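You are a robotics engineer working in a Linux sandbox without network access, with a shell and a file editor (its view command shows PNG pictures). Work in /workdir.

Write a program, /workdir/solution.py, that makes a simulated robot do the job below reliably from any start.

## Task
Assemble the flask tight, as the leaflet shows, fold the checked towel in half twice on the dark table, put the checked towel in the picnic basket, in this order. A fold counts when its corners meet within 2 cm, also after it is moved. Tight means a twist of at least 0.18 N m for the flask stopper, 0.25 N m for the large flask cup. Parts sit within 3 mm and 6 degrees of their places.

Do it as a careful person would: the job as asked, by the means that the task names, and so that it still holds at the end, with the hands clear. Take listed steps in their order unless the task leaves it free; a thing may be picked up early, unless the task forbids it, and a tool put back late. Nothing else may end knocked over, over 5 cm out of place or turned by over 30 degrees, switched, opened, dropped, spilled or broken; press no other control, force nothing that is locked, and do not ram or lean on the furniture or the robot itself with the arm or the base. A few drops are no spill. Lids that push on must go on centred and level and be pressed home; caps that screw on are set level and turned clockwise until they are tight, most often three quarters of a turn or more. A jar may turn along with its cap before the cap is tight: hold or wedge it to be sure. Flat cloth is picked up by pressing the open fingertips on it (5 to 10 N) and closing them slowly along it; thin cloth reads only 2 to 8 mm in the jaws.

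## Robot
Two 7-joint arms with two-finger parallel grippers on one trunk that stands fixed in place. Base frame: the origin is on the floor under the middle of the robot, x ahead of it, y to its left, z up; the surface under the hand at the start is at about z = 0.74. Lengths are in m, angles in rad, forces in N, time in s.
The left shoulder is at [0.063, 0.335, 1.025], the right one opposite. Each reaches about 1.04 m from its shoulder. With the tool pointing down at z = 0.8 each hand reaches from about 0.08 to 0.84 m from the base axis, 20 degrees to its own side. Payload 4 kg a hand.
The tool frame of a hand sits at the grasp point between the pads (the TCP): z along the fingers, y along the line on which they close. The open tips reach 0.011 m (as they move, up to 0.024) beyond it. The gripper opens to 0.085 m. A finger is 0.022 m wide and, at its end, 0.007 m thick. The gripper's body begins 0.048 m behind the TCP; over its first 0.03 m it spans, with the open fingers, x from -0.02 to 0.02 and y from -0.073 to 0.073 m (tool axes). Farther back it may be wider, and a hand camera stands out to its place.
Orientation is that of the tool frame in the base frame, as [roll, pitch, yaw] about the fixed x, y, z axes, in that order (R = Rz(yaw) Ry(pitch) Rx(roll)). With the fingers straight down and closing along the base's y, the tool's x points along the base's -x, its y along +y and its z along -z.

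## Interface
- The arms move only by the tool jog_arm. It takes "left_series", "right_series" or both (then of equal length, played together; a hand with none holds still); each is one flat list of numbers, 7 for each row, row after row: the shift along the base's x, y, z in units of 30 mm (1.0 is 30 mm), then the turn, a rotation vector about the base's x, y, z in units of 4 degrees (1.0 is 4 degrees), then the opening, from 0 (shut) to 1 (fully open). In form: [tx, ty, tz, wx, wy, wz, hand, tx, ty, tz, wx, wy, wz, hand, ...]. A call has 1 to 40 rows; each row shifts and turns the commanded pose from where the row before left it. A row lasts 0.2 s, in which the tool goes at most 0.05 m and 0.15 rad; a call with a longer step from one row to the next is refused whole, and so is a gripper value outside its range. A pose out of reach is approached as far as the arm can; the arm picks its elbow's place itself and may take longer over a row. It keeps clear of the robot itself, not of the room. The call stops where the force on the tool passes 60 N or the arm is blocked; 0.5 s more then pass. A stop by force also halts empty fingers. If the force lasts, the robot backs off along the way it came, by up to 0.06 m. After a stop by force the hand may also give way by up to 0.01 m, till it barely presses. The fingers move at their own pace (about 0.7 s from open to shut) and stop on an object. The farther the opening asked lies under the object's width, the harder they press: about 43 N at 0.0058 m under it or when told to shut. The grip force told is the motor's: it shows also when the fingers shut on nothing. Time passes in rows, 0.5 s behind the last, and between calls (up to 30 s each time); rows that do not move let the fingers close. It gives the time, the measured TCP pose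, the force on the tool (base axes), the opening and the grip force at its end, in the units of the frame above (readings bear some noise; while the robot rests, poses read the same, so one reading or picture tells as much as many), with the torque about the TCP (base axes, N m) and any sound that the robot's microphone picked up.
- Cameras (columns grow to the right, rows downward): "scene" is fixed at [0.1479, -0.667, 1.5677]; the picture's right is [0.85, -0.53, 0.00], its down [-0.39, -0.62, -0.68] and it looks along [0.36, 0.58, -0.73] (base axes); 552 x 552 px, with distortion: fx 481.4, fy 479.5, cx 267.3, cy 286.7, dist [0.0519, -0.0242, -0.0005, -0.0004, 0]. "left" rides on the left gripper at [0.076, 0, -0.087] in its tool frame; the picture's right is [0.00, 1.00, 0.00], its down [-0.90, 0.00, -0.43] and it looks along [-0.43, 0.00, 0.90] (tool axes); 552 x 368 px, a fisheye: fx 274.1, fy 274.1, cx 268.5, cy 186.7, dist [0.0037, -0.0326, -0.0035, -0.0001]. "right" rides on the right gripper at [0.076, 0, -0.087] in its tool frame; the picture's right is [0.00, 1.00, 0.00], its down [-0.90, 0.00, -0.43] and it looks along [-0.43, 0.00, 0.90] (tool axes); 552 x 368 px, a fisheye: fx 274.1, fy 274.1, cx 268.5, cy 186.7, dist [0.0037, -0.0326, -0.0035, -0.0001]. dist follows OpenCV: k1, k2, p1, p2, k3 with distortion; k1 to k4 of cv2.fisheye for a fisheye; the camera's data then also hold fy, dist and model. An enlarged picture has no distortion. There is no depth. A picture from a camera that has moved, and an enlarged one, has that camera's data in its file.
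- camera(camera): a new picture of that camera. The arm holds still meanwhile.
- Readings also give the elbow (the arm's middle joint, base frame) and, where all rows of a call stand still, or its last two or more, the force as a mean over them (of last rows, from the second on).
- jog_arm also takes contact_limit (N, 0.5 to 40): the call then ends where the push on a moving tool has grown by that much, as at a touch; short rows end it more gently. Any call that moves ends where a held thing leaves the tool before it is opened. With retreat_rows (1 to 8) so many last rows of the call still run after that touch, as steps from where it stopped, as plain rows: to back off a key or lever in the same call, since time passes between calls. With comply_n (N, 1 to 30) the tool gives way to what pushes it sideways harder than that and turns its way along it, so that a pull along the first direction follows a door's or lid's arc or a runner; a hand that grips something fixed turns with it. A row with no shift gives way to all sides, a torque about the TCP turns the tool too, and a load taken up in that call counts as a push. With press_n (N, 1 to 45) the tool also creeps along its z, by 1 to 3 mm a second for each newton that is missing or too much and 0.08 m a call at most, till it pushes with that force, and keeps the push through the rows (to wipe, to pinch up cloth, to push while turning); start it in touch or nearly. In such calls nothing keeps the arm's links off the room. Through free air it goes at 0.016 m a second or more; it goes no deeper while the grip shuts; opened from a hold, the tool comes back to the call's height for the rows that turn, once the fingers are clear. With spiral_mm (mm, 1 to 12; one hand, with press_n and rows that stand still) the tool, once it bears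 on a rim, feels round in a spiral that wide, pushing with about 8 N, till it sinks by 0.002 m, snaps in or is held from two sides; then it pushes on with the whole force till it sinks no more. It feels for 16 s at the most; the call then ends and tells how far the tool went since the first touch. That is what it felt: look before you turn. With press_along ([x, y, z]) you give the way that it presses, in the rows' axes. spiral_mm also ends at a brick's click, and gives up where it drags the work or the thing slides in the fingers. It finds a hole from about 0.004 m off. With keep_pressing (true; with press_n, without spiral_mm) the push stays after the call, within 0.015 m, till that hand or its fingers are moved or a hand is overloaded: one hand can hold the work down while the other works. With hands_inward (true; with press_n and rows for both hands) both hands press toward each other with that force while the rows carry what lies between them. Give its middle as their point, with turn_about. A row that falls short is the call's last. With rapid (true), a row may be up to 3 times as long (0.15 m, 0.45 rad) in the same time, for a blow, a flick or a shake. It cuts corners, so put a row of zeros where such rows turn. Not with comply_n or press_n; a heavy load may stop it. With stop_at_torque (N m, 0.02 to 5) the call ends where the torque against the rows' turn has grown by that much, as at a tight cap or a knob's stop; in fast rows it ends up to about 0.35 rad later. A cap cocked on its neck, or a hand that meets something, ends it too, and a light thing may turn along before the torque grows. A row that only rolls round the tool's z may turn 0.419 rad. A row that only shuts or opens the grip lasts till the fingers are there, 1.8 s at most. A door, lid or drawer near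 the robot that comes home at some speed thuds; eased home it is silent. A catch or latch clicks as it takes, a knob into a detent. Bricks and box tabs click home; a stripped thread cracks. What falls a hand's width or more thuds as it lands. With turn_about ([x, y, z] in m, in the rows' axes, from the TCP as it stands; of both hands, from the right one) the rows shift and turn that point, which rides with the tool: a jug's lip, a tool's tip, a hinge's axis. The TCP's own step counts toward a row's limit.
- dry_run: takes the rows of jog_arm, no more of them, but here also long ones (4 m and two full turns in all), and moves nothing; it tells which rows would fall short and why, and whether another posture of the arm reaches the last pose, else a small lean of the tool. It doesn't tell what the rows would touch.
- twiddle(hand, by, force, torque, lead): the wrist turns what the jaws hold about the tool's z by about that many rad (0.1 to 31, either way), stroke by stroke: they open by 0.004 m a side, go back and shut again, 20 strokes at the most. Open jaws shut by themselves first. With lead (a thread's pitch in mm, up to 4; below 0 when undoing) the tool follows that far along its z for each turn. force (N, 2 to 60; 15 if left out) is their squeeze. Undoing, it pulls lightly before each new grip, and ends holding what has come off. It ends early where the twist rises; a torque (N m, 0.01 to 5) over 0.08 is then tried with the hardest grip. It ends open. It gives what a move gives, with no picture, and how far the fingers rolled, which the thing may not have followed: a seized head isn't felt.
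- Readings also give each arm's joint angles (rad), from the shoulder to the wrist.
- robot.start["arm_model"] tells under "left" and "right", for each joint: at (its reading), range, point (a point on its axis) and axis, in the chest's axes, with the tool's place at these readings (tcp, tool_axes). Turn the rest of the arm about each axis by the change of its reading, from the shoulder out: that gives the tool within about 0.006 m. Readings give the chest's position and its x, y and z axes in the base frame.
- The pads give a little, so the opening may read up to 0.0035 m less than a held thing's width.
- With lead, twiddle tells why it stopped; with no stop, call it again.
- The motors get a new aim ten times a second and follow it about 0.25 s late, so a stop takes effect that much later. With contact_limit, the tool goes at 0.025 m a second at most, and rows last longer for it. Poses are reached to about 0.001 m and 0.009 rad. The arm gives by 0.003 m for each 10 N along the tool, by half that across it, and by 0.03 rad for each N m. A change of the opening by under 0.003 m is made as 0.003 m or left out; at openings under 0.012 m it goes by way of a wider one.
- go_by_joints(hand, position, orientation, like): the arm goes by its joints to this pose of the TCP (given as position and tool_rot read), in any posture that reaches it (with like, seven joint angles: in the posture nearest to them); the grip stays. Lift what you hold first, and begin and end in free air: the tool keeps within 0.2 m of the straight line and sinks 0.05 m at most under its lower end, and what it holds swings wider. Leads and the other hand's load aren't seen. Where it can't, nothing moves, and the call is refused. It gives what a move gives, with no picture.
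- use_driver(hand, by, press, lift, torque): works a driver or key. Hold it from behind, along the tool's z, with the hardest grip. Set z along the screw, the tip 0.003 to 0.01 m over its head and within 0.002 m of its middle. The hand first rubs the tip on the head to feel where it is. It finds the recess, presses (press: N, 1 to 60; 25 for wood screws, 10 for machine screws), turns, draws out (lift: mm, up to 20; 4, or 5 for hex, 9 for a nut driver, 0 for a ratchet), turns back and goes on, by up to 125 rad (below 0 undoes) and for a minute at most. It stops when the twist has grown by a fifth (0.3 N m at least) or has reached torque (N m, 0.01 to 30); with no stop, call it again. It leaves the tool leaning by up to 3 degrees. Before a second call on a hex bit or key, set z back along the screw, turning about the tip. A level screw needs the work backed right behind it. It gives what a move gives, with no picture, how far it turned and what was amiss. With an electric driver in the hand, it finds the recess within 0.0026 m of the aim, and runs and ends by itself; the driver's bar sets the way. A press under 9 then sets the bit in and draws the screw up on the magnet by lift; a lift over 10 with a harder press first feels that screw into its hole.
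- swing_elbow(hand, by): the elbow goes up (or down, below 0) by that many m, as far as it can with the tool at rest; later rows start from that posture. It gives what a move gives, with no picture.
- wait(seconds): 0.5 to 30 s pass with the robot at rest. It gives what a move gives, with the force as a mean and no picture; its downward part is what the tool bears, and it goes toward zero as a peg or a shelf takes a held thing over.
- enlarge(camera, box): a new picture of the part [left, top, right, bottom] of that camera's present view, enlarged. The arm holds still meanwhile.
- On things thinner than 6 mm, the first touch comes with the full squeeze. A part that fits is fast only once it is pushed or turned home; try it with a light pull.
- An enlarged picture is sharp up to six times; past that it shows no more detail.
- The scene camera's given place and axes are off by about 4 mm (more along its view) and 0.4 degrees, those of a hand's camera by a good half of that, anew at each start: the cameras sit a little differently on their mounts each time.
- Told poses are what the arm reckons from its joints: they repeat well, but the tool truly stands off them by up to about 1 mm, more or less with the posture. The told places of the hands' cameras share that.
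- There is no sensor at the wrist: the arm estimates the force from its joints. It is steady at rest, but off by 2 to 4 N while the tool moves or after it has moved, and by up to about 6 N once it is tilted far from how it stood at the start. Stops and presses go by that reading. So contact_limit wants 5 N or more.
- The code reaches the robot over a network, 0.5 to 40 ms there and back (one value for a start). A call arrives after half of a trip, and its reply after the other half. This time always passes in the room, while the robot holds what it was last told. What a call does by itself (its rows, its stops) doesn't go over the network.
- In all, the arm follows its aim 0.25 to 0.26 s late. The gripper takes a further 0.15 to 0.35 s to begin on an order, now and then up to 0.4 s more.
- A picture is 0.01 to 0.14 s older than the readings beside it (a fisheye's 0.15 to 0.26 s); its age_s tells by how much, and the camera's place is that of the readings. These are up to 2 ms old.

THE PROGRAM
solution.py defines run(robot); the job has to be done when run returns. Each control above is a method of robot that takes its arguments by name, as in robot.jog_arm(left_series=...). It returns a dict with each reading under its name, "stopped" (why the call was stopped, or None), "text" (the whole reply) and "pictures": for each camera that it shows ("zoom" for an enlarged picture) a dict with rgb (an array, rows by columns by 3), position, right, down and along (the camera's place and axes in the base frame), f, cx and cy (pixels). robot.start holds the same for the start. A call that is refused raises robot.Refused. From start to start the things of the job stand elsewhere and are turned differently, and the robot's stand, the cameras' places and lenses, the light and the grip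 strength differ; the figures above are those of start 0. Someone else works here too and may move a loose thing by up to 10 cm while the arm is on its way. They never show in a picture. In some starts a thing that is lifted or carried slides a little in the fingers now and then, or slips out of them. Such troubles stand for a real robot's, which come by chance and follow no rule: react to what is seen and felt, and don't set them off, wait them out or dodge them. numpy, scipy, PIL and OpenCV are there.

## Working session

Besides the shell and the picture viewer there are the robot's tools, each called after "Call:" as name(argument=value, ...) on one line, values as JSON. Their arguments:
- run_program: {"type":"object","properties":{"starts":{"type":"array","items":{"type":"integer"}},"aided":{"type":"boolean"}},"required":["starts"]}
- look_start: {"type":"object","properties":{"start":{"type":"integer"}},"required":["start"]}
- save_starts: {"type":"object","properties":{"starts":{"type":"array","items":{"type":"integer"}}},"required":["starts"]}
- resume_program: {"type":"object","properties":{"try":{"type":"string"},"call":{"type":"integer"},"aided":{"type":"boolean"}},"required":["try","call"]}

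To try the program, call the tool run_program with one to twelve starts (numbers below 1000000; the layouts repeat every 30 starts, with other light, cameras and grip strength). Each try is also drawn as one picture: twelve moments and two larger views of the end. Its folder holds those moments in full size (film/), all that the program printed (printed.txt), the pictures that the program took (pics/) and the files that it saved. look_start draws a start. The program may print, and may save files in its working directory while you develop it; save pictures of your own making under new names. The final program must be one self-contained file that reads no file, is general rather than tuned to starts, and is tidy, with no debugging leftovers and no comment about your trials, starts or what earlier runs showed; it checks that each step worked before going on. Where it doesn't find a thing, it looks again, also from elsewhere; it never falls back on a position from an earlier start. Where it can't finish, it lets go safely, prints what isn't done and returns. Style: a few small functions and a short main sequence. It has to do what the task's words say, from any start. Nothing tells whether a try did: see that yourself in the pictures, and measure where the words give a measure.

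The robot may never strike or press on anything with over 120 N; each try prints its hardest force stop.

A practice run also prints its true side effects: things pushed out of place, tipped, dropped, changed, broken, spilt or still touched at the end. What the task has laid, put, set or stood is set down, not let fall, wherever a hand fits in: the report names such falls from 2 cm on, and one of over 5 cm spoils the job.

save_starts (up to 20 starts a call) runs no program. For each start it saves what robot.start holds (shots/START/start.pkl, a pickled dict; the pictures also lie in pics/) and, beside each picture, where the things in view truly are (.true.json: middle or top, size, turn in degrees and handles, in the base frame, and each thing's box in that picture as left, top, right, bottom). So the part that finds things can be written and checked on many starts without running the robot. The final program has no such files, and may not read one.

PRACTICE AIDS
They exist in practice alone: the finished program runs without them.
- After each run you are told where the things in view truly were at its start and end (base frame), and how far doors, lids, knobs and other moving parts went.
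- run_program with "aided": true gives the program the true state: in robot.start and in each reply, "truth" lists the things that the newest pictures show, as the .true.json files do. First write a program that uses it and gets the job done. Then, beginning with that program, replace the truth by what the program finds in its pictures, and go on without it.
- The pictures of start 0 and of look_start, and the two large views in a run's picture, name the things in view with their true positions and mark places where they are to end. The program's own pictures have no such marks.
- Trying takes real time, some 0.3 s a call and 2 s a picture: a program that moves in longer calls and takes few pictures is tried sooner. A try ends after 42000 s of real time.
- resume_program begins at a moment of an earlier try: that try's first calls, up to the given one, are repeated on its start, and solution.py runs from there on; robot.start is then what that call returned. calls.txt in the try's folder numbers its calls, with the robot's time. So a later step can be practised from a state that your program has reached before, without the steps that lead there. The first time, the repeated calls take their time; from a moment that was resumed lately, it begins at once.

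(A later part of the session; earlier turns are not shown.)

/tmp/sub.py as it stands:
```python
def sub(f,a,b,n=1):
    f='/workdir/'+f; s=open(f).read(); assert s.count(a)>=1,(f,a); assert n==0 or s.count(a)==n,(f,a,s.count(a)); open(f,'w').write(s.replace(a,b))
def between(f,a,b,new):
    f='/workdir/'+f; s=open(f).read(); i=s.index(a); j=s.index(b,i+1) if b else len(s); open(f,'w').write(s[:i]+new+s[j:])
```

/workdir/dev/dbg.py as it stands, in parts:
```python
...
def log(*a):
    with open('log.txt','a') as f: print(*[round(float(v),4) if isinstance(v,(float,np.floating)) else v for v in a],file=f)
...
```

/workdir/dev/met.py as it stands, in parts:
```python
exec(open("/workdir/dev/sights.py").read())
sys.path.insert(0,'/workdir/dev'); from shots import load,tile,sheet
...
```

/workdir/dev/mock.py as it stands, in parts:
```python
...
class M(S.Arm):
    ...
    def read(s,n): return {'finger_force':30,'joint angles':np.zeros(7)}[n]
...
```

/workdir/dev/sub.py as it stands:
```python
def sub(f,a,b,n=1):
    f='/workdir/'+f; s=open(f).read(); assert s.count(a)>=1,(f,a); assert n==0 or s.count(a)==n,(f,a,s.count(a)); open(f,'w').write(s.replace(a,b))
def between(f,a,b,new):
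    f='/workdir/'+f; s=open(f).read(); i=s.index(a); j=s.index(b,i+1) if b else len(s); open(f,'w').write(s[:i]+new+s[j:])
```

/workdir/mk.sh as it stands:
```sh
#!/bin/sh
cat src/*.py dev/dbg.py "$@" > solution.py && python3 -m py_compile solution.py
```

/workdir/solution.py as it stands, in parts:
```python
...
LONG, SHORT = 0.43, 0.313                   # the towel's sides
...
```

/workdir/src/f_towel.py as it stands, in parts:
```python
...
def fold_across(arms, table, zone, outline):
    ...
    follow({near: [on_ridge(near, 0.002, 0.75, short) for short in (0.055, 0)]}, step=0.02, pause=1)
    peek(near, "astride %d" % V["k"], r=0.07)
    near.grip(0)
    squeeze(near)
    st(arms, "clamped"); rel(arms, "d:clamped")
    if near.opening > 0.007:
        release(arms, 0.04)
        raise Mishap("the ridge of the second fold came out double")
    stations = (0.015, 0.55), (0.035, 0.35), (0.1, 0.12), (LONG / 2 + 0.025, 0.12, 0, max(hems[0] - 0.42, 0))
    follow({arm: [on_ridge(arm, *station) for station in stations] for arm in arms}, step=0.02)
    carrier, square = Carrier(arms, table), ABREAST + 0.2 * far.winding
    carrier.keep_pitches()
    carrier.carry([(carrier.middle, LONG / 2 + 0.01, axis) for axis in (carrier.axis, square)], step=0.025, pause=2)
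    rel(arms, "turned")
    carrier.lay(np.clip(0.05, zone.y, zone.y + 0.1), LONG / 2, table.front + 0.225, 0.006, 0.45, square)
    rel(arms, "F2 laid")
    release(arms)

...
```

```bash
cd /workdir && python3 - <<'E'
import sys; sys.path.insert(0,'/workdir/dev')
from sub import sub
sub('src/f_towel.py','''    stations = (0.015, 0.55), (0.035, 0.35), (0.1, 0.12), (LONG / 2 + 0.025, 0.12, 0, max(hems[0] - 0.42, 0))
''','''    back = max(hems[0] - 0.4, 0)
    stations = (0.015, 0.55), (0.035, 0.35), (0.1, 0.12, 0, max(back - 0.03, 0)), (LONG / 2 + 0.025, 0.12, 0, back)
''')
E
./mk.sh dev/layouts.py dev/cloth.py dev/x35.py; python3 dev/mock.py 1 22 0 | sed 's/np.float64//g' | cut -c1-220
cat > dev/names.py <<'E'
"""names that are used but nowhere defined, and definitions that are never used"""
import ast,sys,builtins
t=ast.parse(open(sys.argv[1]).read()); defined=set(dir(builtins)); used=set(); tops=set()
for n in ast.walk(t):
    if isinstance(n,(ast.FunctionDef,ast.ClassDef)): defined.add(n.name); tops.add(n.name)
    elif isinstance(n,ast.Name): (used if isinstance(n.ctx,ast.Load) else defined).add(n.id)
    elif isinstance(n,ast.arg): defined.add(n.arg)
    elif isinstance(n,ast.alias): defined.add(n.asname or n.name); tops.add(n.asname or n.name)
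    elif isinstance(n,ast.ExceptHandler) and n.name: defined.add(n.name)
attrs={n.attr for n in ast.walk(t) if isinstance(n,ast.Attribute) and isinstance(n.ctx,ast.Load)}
stored={n.attr for n in ast.walk(t) if isinstance(n,ast.Attribute) and isinstance(n.ctx,ast.Store)}
for n in t.body:
    if isinstance(n,ast.Assign): tops|={m.id for m in ast.walk(n) if isinstance(m,ast.Name) and isinstance(m.ctx,ast.Store)}
print('undefined',sorted(used-defined)); print('unused',sorted(tops-used-attrs-{'run','__init__'}),sorted(stored-attrs))
for f in ast.walk(t):
    if isinstance(f,ast.FunctionDef):
        N=[n for n in ast.walk(f) if isinstance(n,ast.Name)]; st={n.id for n in N if isinstance(n.ctx,ast.Store)}|{a.arg for a in f.args.args}
        idle=st-{n.id for n in N if isinstance(n.ctx,ast.Load)}-{'_','self'}
        if idle and len(sys.argv)>2: print('  idle in',f.name,idle)
E
python3 dev/names.py solution.py
```

```text
22
     front 0.42 far 0.78 y 0.00
     ('fold_lengthwise:>release:', {'left reach': (0.001), 'left span': (0.74), 'right reach': (0.001), 'right span': (0.74)})
     ('look_down:', {'left joint': [2.0, 1.4], 'right joint': [2.0, 1.4]})
undefined []
unused ['json', 'peek_scene', 'prelude', 'resumed', 'slim'] []
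```

```bash
cd /workdir && cat >> dev/x35.py <<'E'
def safe(f):
    def g(*a,**k):
        try: return f(*a,**k)
        except Failure: raise
        except Exception:
            import traceback; log('DEVERR',traceback.format_exc()[-600:])
    return g
for _n in 'keep_corner keep_top flat strip crimp record mark peek gaps rel'.split(): globals()[_n]=safe(globals()[_n])
E
./mk.sh dev/layouts.py dev/cloth.py dev/x35.py; python3 dev/mock.py 3; echo ok
```

```text
ok
```

Call:
run_program(starts=[120,121,122,125,126,127,129,131,132,135,142,149], aided=true)

```text
start 120: the program ran to its end; ended at 2252 s after 1183 calls; force stops 0; side effects: none; picture: runs/083_start120/film.png
truly, at the start (base frame, m): tea flask middle [0.455, 0.419, 0.821], turned 79.0 degrees; cork sleeve middle [0.827, 0.21, 0.77], turned 154.0 degrees; grip band middle [0.553, 0.471, 0.749], turned -159.0 degrees; shoulder ring middle [0.58, 0.103, 0.745], turned -107.0 degrees; leaf infuser middle [0.772, 0.399, 0.765], turned -30.0 degrees; stopper seal middle [0.671, 0.438, 0.746], turned -28.0 degrees; small flask cup middle [0.574, 0.295, 0.764], turned -39.0 degrees; flask stopper middle [0.437, 0.157, 0.751], turned 141.0 degrees; large flask cup middle [0.476, 0.258, 0.771], turned -36.0 degrees; checked towel middle [0.52, -0.082, 0.762], its own corners [[0.526, -0.019, 0.741], [0.616, -0.112, 0.78], [0.513, -0.101, 0.795], [0.446, 0.011, 0.741]], 22% lying open; dark table top [0.63, 0.46, 0.74], turned -90.0 degrees; picnic basket top [0.552, -0.383, 0.745], turned -97.0 degrees
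truly, at the end (base frame, m): tea flask middle [0.49, 0.474, 0.821], turned 53.0 degrees; cork sleeve middle [0.49, 0.475, 0.8], turned 179.0 degrees; grip band middle [0.49, 0.474, 0.839], turned -160.0 degrees; shoulder ring middle [0.491, 0.474, 0.875], turned -94.0 degrees; large flask cup middle [0.49, 0.474, 0.911], turned 144.0 degrees; checked towel middle [0.591, 0.0, 0.742], its own corners [[0.451, -0.225, 0.742], [0.438, 0.207, 0.741], [0.674, 0.215, 0.754], [0.666, -0.203, 0.743]], 84% lying open; dark table top [0.63, 0.46, 0.74], turned -90.0 degrees; picnic basket top [0.552, -0.383, 0.745], turned -97.0 degrees; flask leaflet middle [0.811, -0.099, 0.883], turned -88.0 degrees; picnic basket middle [0.552, -0.383, 0.767], turned -97.0 degrees; red airlock middle [0.68, 0.593, 0.778], turned -90.0 degrees
the corners of the second fold don't meet; beginning the towel anew
the corners of the second fold don't meet; beginning the towel anew
the towel does not lie well folded in the basket; beginning the towel anew
Not done: fold the towel, put it in the basket (time).

start 121: the program ran to its end; ended at 2677 s after 1360 calls; force stops 0; side effects: none; picture: runs/083_start121/film.png
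truly, at the start (base frame, m): tea flask middle [0.44, 0.211, 0.821], turned 138.0 degrees; cork sleeve middle [0.559, 0.097, 0.77], turned 79.0 degrees; grip band middle [0.665, 0.183, 0.749], turned 174.0 degrees; shoulder ring middle [0.39, 0.114, 0.745], turned 108.0 degrees; leaf infuser middle [0.386, -0.065, 0.765], turned -173.0 degrees; stopper seal middle [0.5, -0.141, 0.746], turned 47.0 degrees; small flask cup middle [0.373, -0.194, 0.764], turned -40.0 degrees; flask stopper middle [0.64, -0.054, 0.751], turned 54.0 degrees; large flask cup middle [0.544, -0.048, 0.771], turned 141.0 degrees; checked towel middle [0.413, -0.38, 0.762], its own corners [[0.421, -0.325, 0.741], [0.503, -0.482, 0.748], [0.432, -0.397, 0.789], [0.371, -0.274, 0.741]], 27% lying open; dark table top [0.53, 0.16, 0.74], turned -90.0 degrees; picnic basket top [0.5, -0.69, 0.745], turned -90.0 degrees; flask leaflet middle [0.714, -0.353, 0.883], turned -89.0 degrees
truly, at the end (base frame, m): tea flask middle [0.669, 0.37, 0.821], turned 73.0 degrees; cork sleeve middle [0.669, 0.371, 0.8], turned 102.0 degrees; grip band middle [0.669, 0.371, 0.839], turned -40.0 degrees; shoulder ring middle [0.669, 0.371, 0.875], turned 60.0 degrees; large flask cup middle [0.669, 0.37, 0.911], turned -78.0 degrees; checked towel middle [0.472, -0.071, 0.745], its own corners [[0.551, -0.235, 0.741], [0.56, 0.111, 0.747], [0.333, 0.137, 0.742], [0.341, -0.293, 0.742]], 77% lying open; dark table top [0.53, 0.16, 0.74], turned -90.0 degrees; picnic basket top [0.5, -0.69, 0.745], turned -90.0 degrees; red airlock middle [0.58, 0.293, 0.778], turned -90.0 degrees; blue airlock middle [0.58, 0.355, 0.778], turned -90.0 degrees; airlock bell middle [0.46, 0.35, 0.755], turned -90.0 degrees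; drying block middle [0.58, 0.355, 0.753], turned -90.0 degrees; yellow vented lid middle [0.365, 0.34, 0.75], turned -90.0 degrees; yellow airlock middle [0.58, 0.417, 0.778], turned -90.0 degrees; airlock bell middle [0.46, 0.42, 0.755], turned -90.0 degrees; red vented lid middle [0.365, 0.415, 0.75], turned -90.0 degrees
the grip band slid in the fingers; trying again
the fingers missed the grip band; trying again
the towel does not lie well folded in the basket; beginning the towel anew
the corners of the second fold don't meet; beginning the towel anew
Not done: fold the towel, put it in the basket (time).

start 122: the program ran to its end; ended at 2525 s after 1311 calls; force stops 0; side effects: none; picture: runs/083_start122/film.png
truly, at the start (base frame, m): tea flask middle [0.514, 0.281, 0.821], turned 170.0 degrees; cork sleeve middle [0.651, 0.192, 0.77], turned -117.0 degrees; grip band middle [0.392, 0.292, 0.749], turned -10.0 degrees; shoulder ring middle [0.513, 0.378, 0.745], turned 99.0 degrees; leaf infuser middle [0.707, 0.432, 0.765], turned 135.0 degrees; stopper seal middle [0.559, 0.093, 0.746], turned -3.0 degrees; small flask cup middle [0.542, 0.171, 0.764], turned -117.0 degrees; flask stopper middle [0.611, 0.275, 0.751], turned -125.0 degrees; large flask cup middle [0.635, 0.383, 0.771], turned -4.0 degrees; checked towel middle [0.547, -0.132, 0.762], its own corners [[0.534, -0.098, 0.741], [0.655, -0.196, 0.772], [0.568, -0.145, 0.798], [0.458, -0.041, 0.741]], 23% lying open; dark table top [0.58, 0.41, 0.74], turned -90.0 degrees; picnic basket top [0.512, -0.433, 0.745], turned -93.0 degrees; flask leaflet middle [0.757, -0.14, 0.883], turned -89.0 degrees
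truly, at the end (base frame, m): tea flask middle [0.506, 0.475, 0.821], turned 169.0 degrees; cork sleeve middle [0.506, 0.476, 0.8], turned -90.0 degrees; grip band middle [0.506, 0.476, 0.839], turned -113.0 degrees; shoulder ring middle [0.506, 0.475, 0.875], turned 52.0 degrees; large flask cup middle [0.506, 0.475, 0.911], turned 156.0 degrees; checked towel middle [0.45, 0.02, 0.745], its own corners [[0.359, -0.058, 0.75], [0.349, -0.041, 0.767], [0.356, -0.04, 0.77], [0.342, -0.043, 0.746]], 25% lying open; dark table top [0.58, 0.41, 0.74], turned -90.0 degrees; picnic basket top [0.512, -0.433, 0.745], turned -93.0 degrees; flask leaflet middle [0.757, -0.14, 0.883], turned -89.0 degrees; picnic basket middle [0.512, -0.433, 0.767], turned -93.0 degrees
the left arm was stopped on its way; trying again
the jaws did not get the towel's four layers; beginning the towel anew
the corners of the second fold don't meet; beginning the towel anew
the corners of the second fold don't meet; beginning the towel anew
the corners of the second fold don't meet; beginning the towel anew
Not done: fold the towel, put it in the basket (time).

start 125: the program ran to its end; ended at 2425 s after 1238 calls; force stops 0; side effects: none; picture: runs/083_start125/film.png
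truly, at the start (base frame, m): tea flask middle [0.534, 0.405, 0.821], turned -8.0 degrees; cork sleeve middle [0.585, 0.504, 0.77], turned -12.0 degrees; grip band middle [0.622, 0.143, 0.749], turned 65.0 degrees; shoulder ring middle [0.427, 0.197, 0.745], turned 148.0 degrees; leaf infuser middle [0.373, 0.299, 0.765], turned -19.0 degrees; stopper seal middle [0.422, 0.514, 0.746], turned -91.0 degrees; small flask cup middle [0.521, 0.198, 0.764], turned 144.0 degrees; flask stopper middle [0.553, 0.302, 0.751], turned 146.0 degrees; large flask cup middle [0.665, 0.379, 0.771], turned 161.0 degrees; checked towel middle [0.468, -0.068, 0.761], its own corners [[0.465, -0.03, 0.741], [0.571, -0.124, 0.749], [0.481, -0.083, 0.791], [0.399, 0.047, 0.741]], 25% lying open; dark table top [0.58, 0.51, 0.74], turned -90.0 degrees; picnic basket top [0.579, -0.356, 0.745], turned -95.0 degrees; flask leaflet middle [0.765, 0.006, 0.883], turned -91.0 degrees
truly, at the end (base frame, m): tea flask middle [0.536, 0.506, 0.821], turned -11.0 degrees; cork sleeve middle [0.536, 0.505, 0.8], turned -14.0 degrees; grip band middle [0.536, 0.506, 0.839], turned -114.0 degrees; shoulder ring middle [0.536, 0.505, 0.875], turned 171.0 degrees; large flask cup middle [0.536, 0.506, 0.911], turned -20.0 degrees; checked towel middle [0.61, 0.034, 0.746], its own corners [[0.569, 0.249, 0.748], [0.667, -0.066, 0.743], [0.514, -0.179, 0.751], [0.558, 0.23, 0.752]], 45% lying open; dark table top [0.58, 0.51, 0.74], turned -90.0 degrees; picnic basket top [0.579, -0.356, 0.745], turned -95.0 degrees; flask leaflet middle [0.765, 0.006, 0.883], turned -91.0 degrees; picnic basket middle [0.579, -0.356, 0.767], turned -95.0 degrees
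the corners of the second fold don't meet; beginning the towel anew
the jaws did not get the towel's four layers; beginning the towel anew
Not done: fold the towel, put it in the basket (time).

start 126: the program ran to its end; ended at 2460 s after 1206 calls; force stops 0; side effects: none; picture: runs/083_start126/film.png
truly, at the start (base frame, m): tea flask middle [0.483, 0.269, 0.821], turned 83.0 degrees; cork sleeve middle [0.581, 0.053, 0.77], turned 155.0 degrees; grip band middle [0.545, 0.166, 0.749], turned 58.0 degrees; shoulder ring middle [0.406, 0.109, 0.745], turned 71.0 degrees; leaf infuser middle [0.567, 0.341, 0.765], turned -3.0 degrees; stopper seal middle [0.632, 0.254, 0.746], turned 144.0 degrees; small flask cup middle [0.743, 0.338, 0.764], turned -61.0 degrees; flask stopper middle [0.377, 0.404, 0.751], turned 16.0 degrees; large flask cup middle [0.661, 0.437, 0.771], turned -54.0 degrees; checked towel middle [0.48, -0.183, 0.764], its own corners [[0.508, -0.128, 0.741], [0.524, -0.313, 0.741], [0.484, -0.196, 0.784], [0.456, -0.056, 0.741]], 25% lying open; dark table top [0.58, 0.41, 0.74], turned -90.0 degrees; picnic basket top [0.587, -0.452, 0.745], turned -95.0 degrees; red airlock middle [0.63, 0.543, 0.778], turned -90.0 degrees; flask leaflet middle [0.733, -0.094, 0.883], turned -96.0 degrees; yellow vented lid middle [0.415, 0.59, 0.75], turned -90.0 degrees; airlock bell middle [0.51, 0.6, 0.755], turned -90.0 degrees
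truly, at the end (base frame, m): tea flask middle [0.49, 0.476, 0.821], turned 101.0 degrees; cork sleeve middle [0.49, 0.476, 0.8], turned -152.0 degrees; grip band middle [0.49, 0.476, 0.839], turned 96.0 degrees; shoulder ring middle [0.491, 0.475, 0.875], turned 115.0 degrees; large flask cup middle [0.49, 0.476, 0.911], turned 151.0 degrees; checked towel middle [0.412, -0.111, 0.757], its own corners [[0.426, -0.139, 0.781], [0.415, 0.013, 0.756], [0.415, 0.066, 0.744], [0.356, -0.146, 0.741]], 20% lying open; dark table top [0.58, 0.41, 0.74], turned -90.0 degrees; picnic basket top [0.588, -0.452, 0.745], turned -95.0 degrees
done; beginning the towel anew
done; beginning the towel anew
the towel did not follow both hands; trying again
Not done: fold the towel, put it in the basket (time).

start 127: the program ran to its end; ended at 2584 s after 1412 calls; force stops 0; side effects: none; picture: runs/083_start127/film.png
truly, at the start (base frame, m): tea flask middle [0.526, 0.276, 0.821], turned 170.0 degrees; cork sleeve middle [0.703, 0.437, 0.77], turned -129.0 degrees; grip band middle [0.592, 0.077, 0.749], turned -5.0 degrees; shoulder ring middle [0.563, 0.407, 0.745], turned -90.0 degrees; leaf infuser middle [0.567, 0.17, 0.765], turned 34.0 degrees; stopper seal middle [0.713, 0.228, 0.746], turned -50.0 degrees; small flask cup middle [0.435, 0.221, 0.764], turned 76.0 degrees; flask stopper middle [0.453, 0.395, 0.751], turned -16.0 degrees; large flask cup middle [0.622, 0.29, 0.771], turned 111.0 degrees; checked towel middle [0.568, -0.093, 0.763], its own corners [[0.565, -0.031, 0.741], [0.672, -0.103, 0.776], [0.576, -0.101, 0.803], [0.492, -0.006, 0.741]], 22% lying open; dark table top [0.63, 0.46, 0.74], turned -90.0 degrees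; picnic basket top [0.551, -0.37, 0.745], turned -86.0 degrees
truly, at the end (base frame, m): tea flask middle [0.535, 0.489, 0.821], turned -180.0 degrees; cork sleeve middle [0.535, 0.49, 0.8], turned -121.0 degrees; grip band middle [0.535, 0.489, 0.839], turned 59.0 degrees; shoulder ring middle [0.535, 0.49, 0.875], turned -115.0 degrees; large flask cup middle [0.535, 0.489, 0.911], turned -66.0 degrees; checked towel middle [0.581, 0.033, 0.742], its own corners [[0.699, -0.2, 0.756], [0.664, 0.212, 0.755], [0.451, 0.264, 0.741], [0.411, -0.163, 0.741]], 88% lying open; dark table top [0.63, 0.46, 0.74], turned -90.0 degrees; picnic basket top [0.551, -0.37, 0.745], turned -86.0 degrees; flask leaflet middle [0.809, -0.057, 0.883], turned -90.0 degrees; picnic basket middle [0.551, -0.37, 0.767], turned -86.0 degrees; red airlock middle [0.68, 0.593, 0.778], turned -90.0 degrees
the corners of the second fold don't meet; beginning the towel anew
the corners of the second fold don't meet; beginning the towel anew
the corners of the second fold don't meet; beginning the towel anew
Not done: fold the towel, put it in the basket (time).

start 129: the program ran to its end; ended at 2533 s after 1338 calls; force stops 0; side effects: none; picture: runs/083_start129/film.png
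truly, at the start (base frame, m): tea flask middle [0.755, 0.295, 0.821], turned 164.0 degrees; cork sleeve middle [0.644, 0.451, 0.77], turned -117.0 degrees; grip band middle [0.453, 0.292, 0.749], turned -87.0 degrees; shoulder ring middle [0.481, 0.078, 0.745], turned 1.0 degrees; leaf infuser middle [0.556, -0.004, 0.765], turned -19.0 degrees; stopper seal middle [0.473, 0.384, 0.746], turned 42.0 degrees; small flask cup middle [0.574, 0.334, 0.764], turned -129.0 degrees; flask stopper middle [0.544, 0.22, 0.751], turned 132.0 degrees; large flask cup middle [0.597, 0.106, 0.771], turned 83.0 degrees; checked towel middle [0.528, -0.172, 0.763], its own corners [[0.547, -0.108, 0.741], [0.615, -0.27, 0.776], [0.547, -0.176, 0.793], [0.495, -0.063, 0.741]], 25% lying open; dark table top [0.58, 0.41, 0.74], turned -90.0 degrees; picnic basket top [0.564, -0.42, 0.745], turned -90.0 degrees; flask leaflet middle [0.762, -0.076, 0.883], turned -90.0 degrees
truly, at the end (base frame, m): tea flask middle [0.541, 0.495, 0.821], turned 151.0 degrees; cork sleeve middle [0.541, 0.495, 0.8], turned -47.0 degrees; grip band middle [0.542, 0.495, 0.839], turned -80.0 degrees; shoulder ring middle [0.541, 0.495, 0.875], turned 24.0 degrees; large flask cup middle [0.541, 0.495, 0.911], turned -88.0 degrees; checked towel middle [0.548, 0.016, 0.744], its own corners [[0.579, 0.153, 0.749], [0.62, -0.186, 0.745], [0.398, -0.19, 0.741], [0.459, 0.229, 0.741]], 72% lying open; dark table top [0.58, 0.41, 0.74], turned -90.0 degrees; picnic basket top [0.564, -0.42, 0.745], turned -90.0 degrees; flask leaflet middle [0.762, -0.076, 0.883], turned -90.0 degrees; picnic basket middle [0.564, -0.42, 0.767], turned -90.0 degrees; red airlock middle [0.63, 0.543, 0.778], turned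 -90.0 degrees
the corners of the second fold don't meet; beginning the towel anew
the corners of the second fold don't meet; beginning the towel anew
the corners of the second fold don't meet; beginning the towel anew
the corners of the second fold don't meet; beginning the towel anew
Not done: fold the towel, put it in the basket (time).

start 131: the program ran to its end; ended at 2517 s after 1294 calls; force stops 1, the hardest at 72 N; side effects: none; picture: runs/083_start131/film.png
truly, at the start (base frame, m): tea flask middle [0.366, 0.185, 0.821], turned 81.0 degrees; cork sleeve middle [0.52, 0.201, 0.77], turned -58.0 degrees; grip band middle [0.614, 0.002, 0.749], turned -47.0 degrees; shoulder ring middle [0.716, 0.263, 0.745], turned 36.0 degrees; leaf infuser middle [0.615, 0.16, 0.765], turned 133.0 degrees; stopper seal middle [0.502, 0.098, 0.746], turned -23.0 degrees; small flask cup middle [0.544, 0.468, 0.764], turned 153.0 degrees; flask stopper middle [0.607, 0.259, 0.751], turned 106.0 degrees; large flask cup middle [0.687, 0.415, 0.771], turned 130.0 degrees; checked towel middle [0.517, -0.142, 0.761], its own corners [[0.517, -0.114, 0.741], [0.616, -0.177, 0.772], [0.525, -0.165, 0.801], [0.464, -0.027, 0.741]], 25% lying open; dark table top [0.58, 0.41, 0.74], turned -90.0 degrees; picnic basket top [0.552, -0.463, 0.745], turned -95.0 degrees; flask leaflet middle [0.768, -0.107, 0.883], turned -90.0 degrees; red airlock middle [0.63, 0.543, 0.778], turned -90.0 degrees; yellow vented lid middle [0.415, 0.59, 0.75], turned -90.0 degrees; airlock bell middle [0.51, 0.6, 0.755], turned -90.0 degrees
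truly, at the end (base frame, m): tea flask middle [0.447, 0.477, 0.821], turned 71.0 degrees; cork sleeve middle [0.447, 0.477, 0.8], turned -16.0 degrees; grip band middle [0.447, 0.477, 0.839], turned 97.0 degrees; shoulder ring middle [0.447, 0.476, 0.875], turned 5.0 degrees; large flask cup middle [0.447, 0.477, 0.911], turned -82.0 degrees; checked towel middle [0.564, -0.465, 0.75], its own corners [[0.666, -0.398, 0.746], [0.67, -0.409, 0.77], [0.677, -0.408, 0.758], [0.666, -0.433, 0.747]], 25% lying open; dark table top [0.58, 0.41, 0.74], turned -90.0 degrees; picnic basket top [0.552, -0.463, 0.745], turned -95.0 degrees; picnic basket middle [0.552, -0.463, 0.767], turned -95.0 degrees
done; beginning the towel anew
the towel does not lie well folded in the basket; beginning the towel anew
Not done: fold the towel, put it in the basket (time).

start 132: the program ran to its end; ended at 2537 s after 1306 calls; force stops 0; side effects: none; picture: runs/083_start132/film.png
truly, at the start (base frame, m): tea flask middle [0.564, 0.301, 0.821], turned 52.0 degrees; cork sleeve middle [0.536, 0.502, 0.77], turned 9.0 degrees; grip band middle [0.666, 0.397, 0.749], turned -152.0 degrees; shoulder ring middle [0.424, 0.451, 0.745], turned -61.0 degrees; leaf infuser middle [0.556, 0.219, 0.765], turned 48.0 degrees; stopper seal middle [0.455, 0.242, 0.746], turned 55.0 degrees; small flask cup middle [0.383, 0.142, 0.764], turned -137.0 degrees; flask stopper middle [0.516, 0.382, 0.751], turned -104.0 degrees; large flask cup middle [0.477, 0.112, 0.771], turned -2.0 degrees; checked towel middle [0.414, -0.094, 0.763], its own corners [[0.407, -0.053, 0.741], [0.509, -0.171, 0.785], [0.422, -0.101, 0.806], [0.326, 0.011, 0.741]], 25% lying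 open; dark table top [0.53, 0.46, 0.74], turned -90.0 degrees; picnic basket top [0.495, -0.382, 0.745], turned -83.0 degrees; flask leaflet middle [0.701, 0.002, 0.883], turned -90.0 degrees
truly, at the end (base frame, m): tea flask middle [0.391, 0.578, 0.821], turned 77.0 degrees; cork sleeve middle [0.391, 0.579, 0.8], turned 32.0 degrees; grip band middle [0.391, 0.579, 0.839], turned -121.0 degrees; shoulder ring middle [0.391, 0.578, 0.875], turned -25.0 degrees; large flask cup middle [0.391, 0.578, 0.911], turned -134.0 degrees; checked towel middle [0.524, 0.003, 0.744], its own corners [[0.624, -0.205, 0.764], [0.609, 0.172, 0.75], [0.39, 0.222, 0.741], [0.398, -0.207, 0.763]], 74% lying open; dark table top [0.53, 0.46, 0.74], turned -90.0 degrees; picnic basket top [0.495, -0.382, 0.745], turned -83.0 degrees; flask leaflet middle [0.701, 0.002, 0.883], turned -90.0 degrees; picnic basket middle [0.495, -0.382, 0.767], turned -83.0 degrees; red airlock middle [0.58, 0.593, 0.778], turned -90.0 degrees
the towel does not lie well folded in the basket; beginning the towel anew
the towel does not lie well folded in the basket; beginning the towel anew
Not done: fold the towel, put it in the basket (time).

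start 135: the program ran to its end; ended at 2581 s after 1428 calls; force stops 0; side effects: none; picture: runs/083_start135/film.png
truly, at the start (base frame, m): tea flask middle [0.64, 0.106, 0.821], turned 16.0 degrees; cork sleeve middle [0.655, 0.365, 0.77], turned -96.0 degrees; grip band middle [0.434, 0.069, 0.749], turned -135.0 degrees; shoulder ring middle [0.658, 0.235, 0.745], turned 38.0 degrees; leaf infuser middle [0.757, 0.337, 0.765], turned -141.0 degrees; stopper seal middle [0.429, 0.299, 0.746], turned 125.0 degrees; small flask cup middle [0.819, 0.179, 0.764], turned -174.0 degrees; flask stopper middle [0.399, 0.197, 0.751], turned -72.0 degrees; large flask cup middle [0.548, 0.032, 0.771], turned 21.0 degrees; checked towel middle [0.505, -0.215, 0.765], its own corners [[0.504, -0.18, 0.741], [0.584, -0.319, 0.76], [0.504, -0.223, 0.79], [0.46, -0.096, 0.741]], 25% lying open; dark table top [0.63, 0.36, 0.74], turned -90.0 degrees; picnic basket top [0.575, -0.497, 0.745], turned -91.0 degrees
truly, at the end (base frame, m): tea flask middle [0.536, 0.475, 0.821], turned 66.0 degrees; cork sleeve middle [0.536, 0.475, 0.8], turned -84.0 degrees; grip band middle [0.536, 0.475, 0.839], turned -88.0 degrees; shoulder ring middle [0.536, 0.474, 0.875], turned 65.0 degrees; large flask cup middle [0.536, 0.475, 0.911], turned -118.0 degrees; checked towel middle [0.497, 0.021, 0.745], its own corners [[0.394, -0.048, 0.765], [0.404, -0.06, 0.741], [0.394, -0.054, 0.742], [0.39, -0.046, 0.743]], 26% lying open; dark table top [0.63, 0.36, 0.74], turned -90.0 degrees; picnic basket top [0.575, -0.497, 0.745], turned -91.0 degrees; flask leaflet middle [0.793, -0.155, 0.883], turned -96.0 degrees
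the left arm was stopped on its way; trying again
the fingers missed the small flask cup; trying again
the jaws did not get the towel's four layers; beginning the towel anew
the corners of the second fold don't meet; beginning the towel anew
the corners of the second fold don't meet; beginning the towel anew
Not done: fold the towel, put it in the basket (time).

start 142: the program ran to its end; ended at 2380 s after 1246 calls; force stops 0; side effects: none; picture: runs/083_start142/film.png
truly, at the start (base frame, m): tea flask middle [0.511, 0.04, 0.821], turned 51.0 degrees; cork sleeve middle [0.673, 0.335, 0.77], turned 95.0 degrees; grip band middle [0.848, 0.136, 0.749], turned 159.0 degrees; shoulder ring middle [0.672, 0.21, 0.745], turned 57.0 degrees; leaf infuser middle [0.518, 0.306, 0.765], turned -73.0 degrees; stopper seal middle [0.467, 0.226, 0.746], turned -147.0 degrees; small flask cup middle [0.776, 0.05, 0.764], turned -139.0 degrees; flask stopper middle [0.558, 0.214, 0.751], turned -28.0 degrees; large flask cup middle [0.675, 0.041, 0.771], turned -152.0 degrees; checked towel middle [0.601, -0.244, 0.762], its own corners [[0.595, -0.181, 0.741], [0.718, -0.317, 0.741], [0.614, -0.255, 0.797], [0.53, -0.156, 0.741]], 25% lying open; dark table top [0.68, 0.31, 0.74], turned -90.0 degrees; picnic basket top [0.592, -0.452, 0.745], turned -95.0 degrees; picnic basket middle [0.592, -0.452, 0.767], turned -95.0 degrees; flask leaflet middle [0.837, -0.216, 0.883], turned -89.0 degrees
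truly, at the end (base frame, m): tea flask middle [0.821, 0.475, 0.821], turned 75.0 degrees; cork sleeve middle [0.821, 0.476, 0.8], turned 104.0 degrees; grip band middle [0.821, 0.475, 0.839], turned -158.0 degrees; shoulder ring middle [0.821, 0.475, 0.875], turned 55.0 degrees; large flask cup middle [0.821, 0.475, 0.911], turned 46.0 degrees; checked towel middle [0.65, 0.202, 0.754], its own corners [[0.837, 0.275, 0.751], [0.594, 0.055, 0.741], [0.452, 0.212, 0.752], [0.725, 0.251, 0.78]], 29% lying open; dark table top [0.68, 0.31, 0.74], turned -90.0 degrees; picnic basket top [0.592, -0.452, 0.745], turned -95.0 degrees; red airlock middle [0.73, 0.443, 0.778], turned -90.0 degrees; blue airlock middle [0.73, 0.505, 0.778], turned -90.0 degrees; airlock bell middle [0.61, 0.5, 0.755], turned -90.0 degrees; drying block middle [0.73, 0.505, 0.753], turned -90.0 degrees; yellow vented lid middle [0.515, 0.49, 0.75], turned -90.0 degrees; yellow airlock middle [0.73, 0.567, 0.778], turned -90.0 degrees; airlock bell middle [0.61, 0.57, 0.755], turned -90.0 degrees; red vented lid middle [0.515, 0.565, 0.75], turned -90.0 degrees
the fingers did not get the towel; trying again
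the corners of the second fold don't meet; beginning the towel anew
the jaws did not get the towel's four layers; beginning the towel anew
the corners of the second fold don't meet; beginning the towel anew
Not done: fold the towel, put it in the basket (time).

start 149: the program ran to its end; ended at 2390 s after 1129 calls; force stops 0; side effects: none; picture: runs/083_start149/film.png
truly, at the start (base frame, m): tea flask middle [0.539, -0.053, 0.821], turned -166.0 degrees; cork sleeve middle [0.582, 0.069, 0.77], turned -106.0 degrees; grip band middle [0.282, 0.222, 0.749], turned 81.0 degrees; shoulder ring middle [0.572, 0.21, 0.745], turned -8.0 degrees; leaf infuser middle [0.48, 0.101, 0.765], turned 62.0 degrees; stopper seal middle [0.489, -0.178, 0.746], turned 41.0 degrees; small flask cup middle [0.339, -0.15, 0.764], turned 10.0 degrees; flask stopper middle [0.653, 0.144, 0.751], turned -77.0 degrees; large flask cup middle [0.403, 0.09, 0.771], turned 106.0 degrees; checked towel middle [0.39, -0.349, 0.763], its own corners [[0.41, -0.282, 0.741], [0.461, -0.457, 0.741], [0.375, -0.369, 0.815], [0.358, -0.236, 0.741]], 26% lying open; dark table top [0.48, 0.21, 0.74], turned -90.0 degrees; picnic basket top [0.426, -0.602, 0.745], turned -90.0 degrees; flask leaflet middle [0.664, -0.315, 0.883], turned -90.0 degrees
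truly, at the end (base frame, m): tea flask middle [0.625, 0.4, 0.821], turned -129.0 degrees; cork sleeve middle [0.625, 0.4, 0.8], turned -80.0 degrees; grip band middle [0.625, 0.4, 0.839], turned -155.0 degrees; shoulder ring middle [0.625, 0.399, 0.875], turned 7.0 degrees; large flask cup middle [0.625, 0.4, 0.911], turned -47.0 degrees; checked towel middle [0.471, -0.077, 0.744], its own corners [[0.354, 0.025, 0.741], [0.458, -0.304, 0.741], [0.294, -0.187, 0.741], [0.499, 0.185, 0.745]], 56% lying open; dark table top [0.48, 0.21, 0.74], turned -90.0 degrees; picnic basket top [0.426, -0.602, 0.745], turned -90.0 degrees; flask leaflet middle [0.664, -0.315, 0.883], turned -90.0 degrees; red airlock middle [0.53, 0.343, 0.778], turned -90.0 degrees; blue airlock middle [0.53, 0.405, 0.778], turned -90.0 degrees; drying block middle [0.53, 0.405, 0.753], turned -90.0 degrees; airlock bell middle [0.41, 0.4, 0.755], turned -90.0 degrees; yellow airlock middle [0.53, 0.467, 0.778], turned -90.0 degrees; yellow vented lid middle [0.315, 0.39, 0.75], turned -90.0 degrees; picnic basket middle [0.426, -0.602, 0.767], turned -90.0 degrees
the fingers missed the small flask cup; trying again
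the fingers did not get the towel; trying again
the corners of the second fold don't meet; beginning the towel anew
the fingers did not get the towel; trying again
Not done: fold the towel, put it in the basket (time).
```

```bash
cd /workdir; ls runs | tail -15; cat /tmp/z.py; wc -l src/* dev/x35.py; ls runs/083_start120 | head -30
```

```text
080_start98
081_start112
082_start112
083_start120
083_start121
083_start122
083_start125
083_start126
083_start127
083_start129
083_start131
083_start132
083_start135
083_start142
083_start149
import glob,re,json,numpy as np
np.set_printoptions(linewidth=200)
for d in sorted(glob.glob('runs/080_start*')):
    row=None
    for l in open(d+'/log.txt'):
        if l.startswith('ATTEMPT'):
            if row: print(row)
            w=l.split(); row='%s.%s k%s l%s/%s r%s'%(d[14:],w[1],w[3],w[5],w[6],w[8]); order=None
        m=re.match(r'(FLAT|STRIP|RESULT) t .*? (\[\[.*\]\])',l)
        if m and m[1]!='STRIP':
            c=np.array(json.loads(m[2]))
            if m[1]=='FLAT':
                i=np.argsort(c[:,0]); n=sorted(i[:2],key=lambda k:-c[k,1]); f=sorted(i[2:],key=lambda k:-c[k,1]); order=n+f
                row+=' | flat z%s'%c[order,2].tolist()
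            else:
                dd=c[:,None]-c; g=np.linalg.norm(dd,axis=-1); gx=np.linalg.norm(dd[...,:2],axis=-1)
                if g.max()>300: row+=' | strip z%s p %d %d'%(c[order,2].tolist(),g[order[0],order[2]],g[order[1],order[3]])
                else: row+=' | z%s xy %d G %d'%(c[order,2].tolist(),gx.max(),g.max())
    if row: print(row)
   269 src/a_core.py
   242 src/b_see.py
   240 src/c_table.py
   487 src/d_flask.py
   455 src/e_cloth.py
   403 src/f_towel.py
    87 src/g_main.py
    47 dev/x35.py
  2230 total
calls.txt
corner1.pkl
corner10.pkl
corner11.pkl
corner12.pkl
corner13.pkl
corner14.pkl
corner15.pkl
corner16.pkl
corner17.pkl
corner18.pkl
corner19.pkl
corner2.pkl
corner20.pkl
corner21.pkl
corner22.pkl
corner23.pkl
corner24.pkl
corner25.pkl
corner26.pkl
corner27.pkl
corner28.pkl
corner29.pkl
corner3.pkl
corner30.pkl
corner31.pkl
corner32.pkl
corner33.pkl
corner34.pkl
corner4.pkl
```

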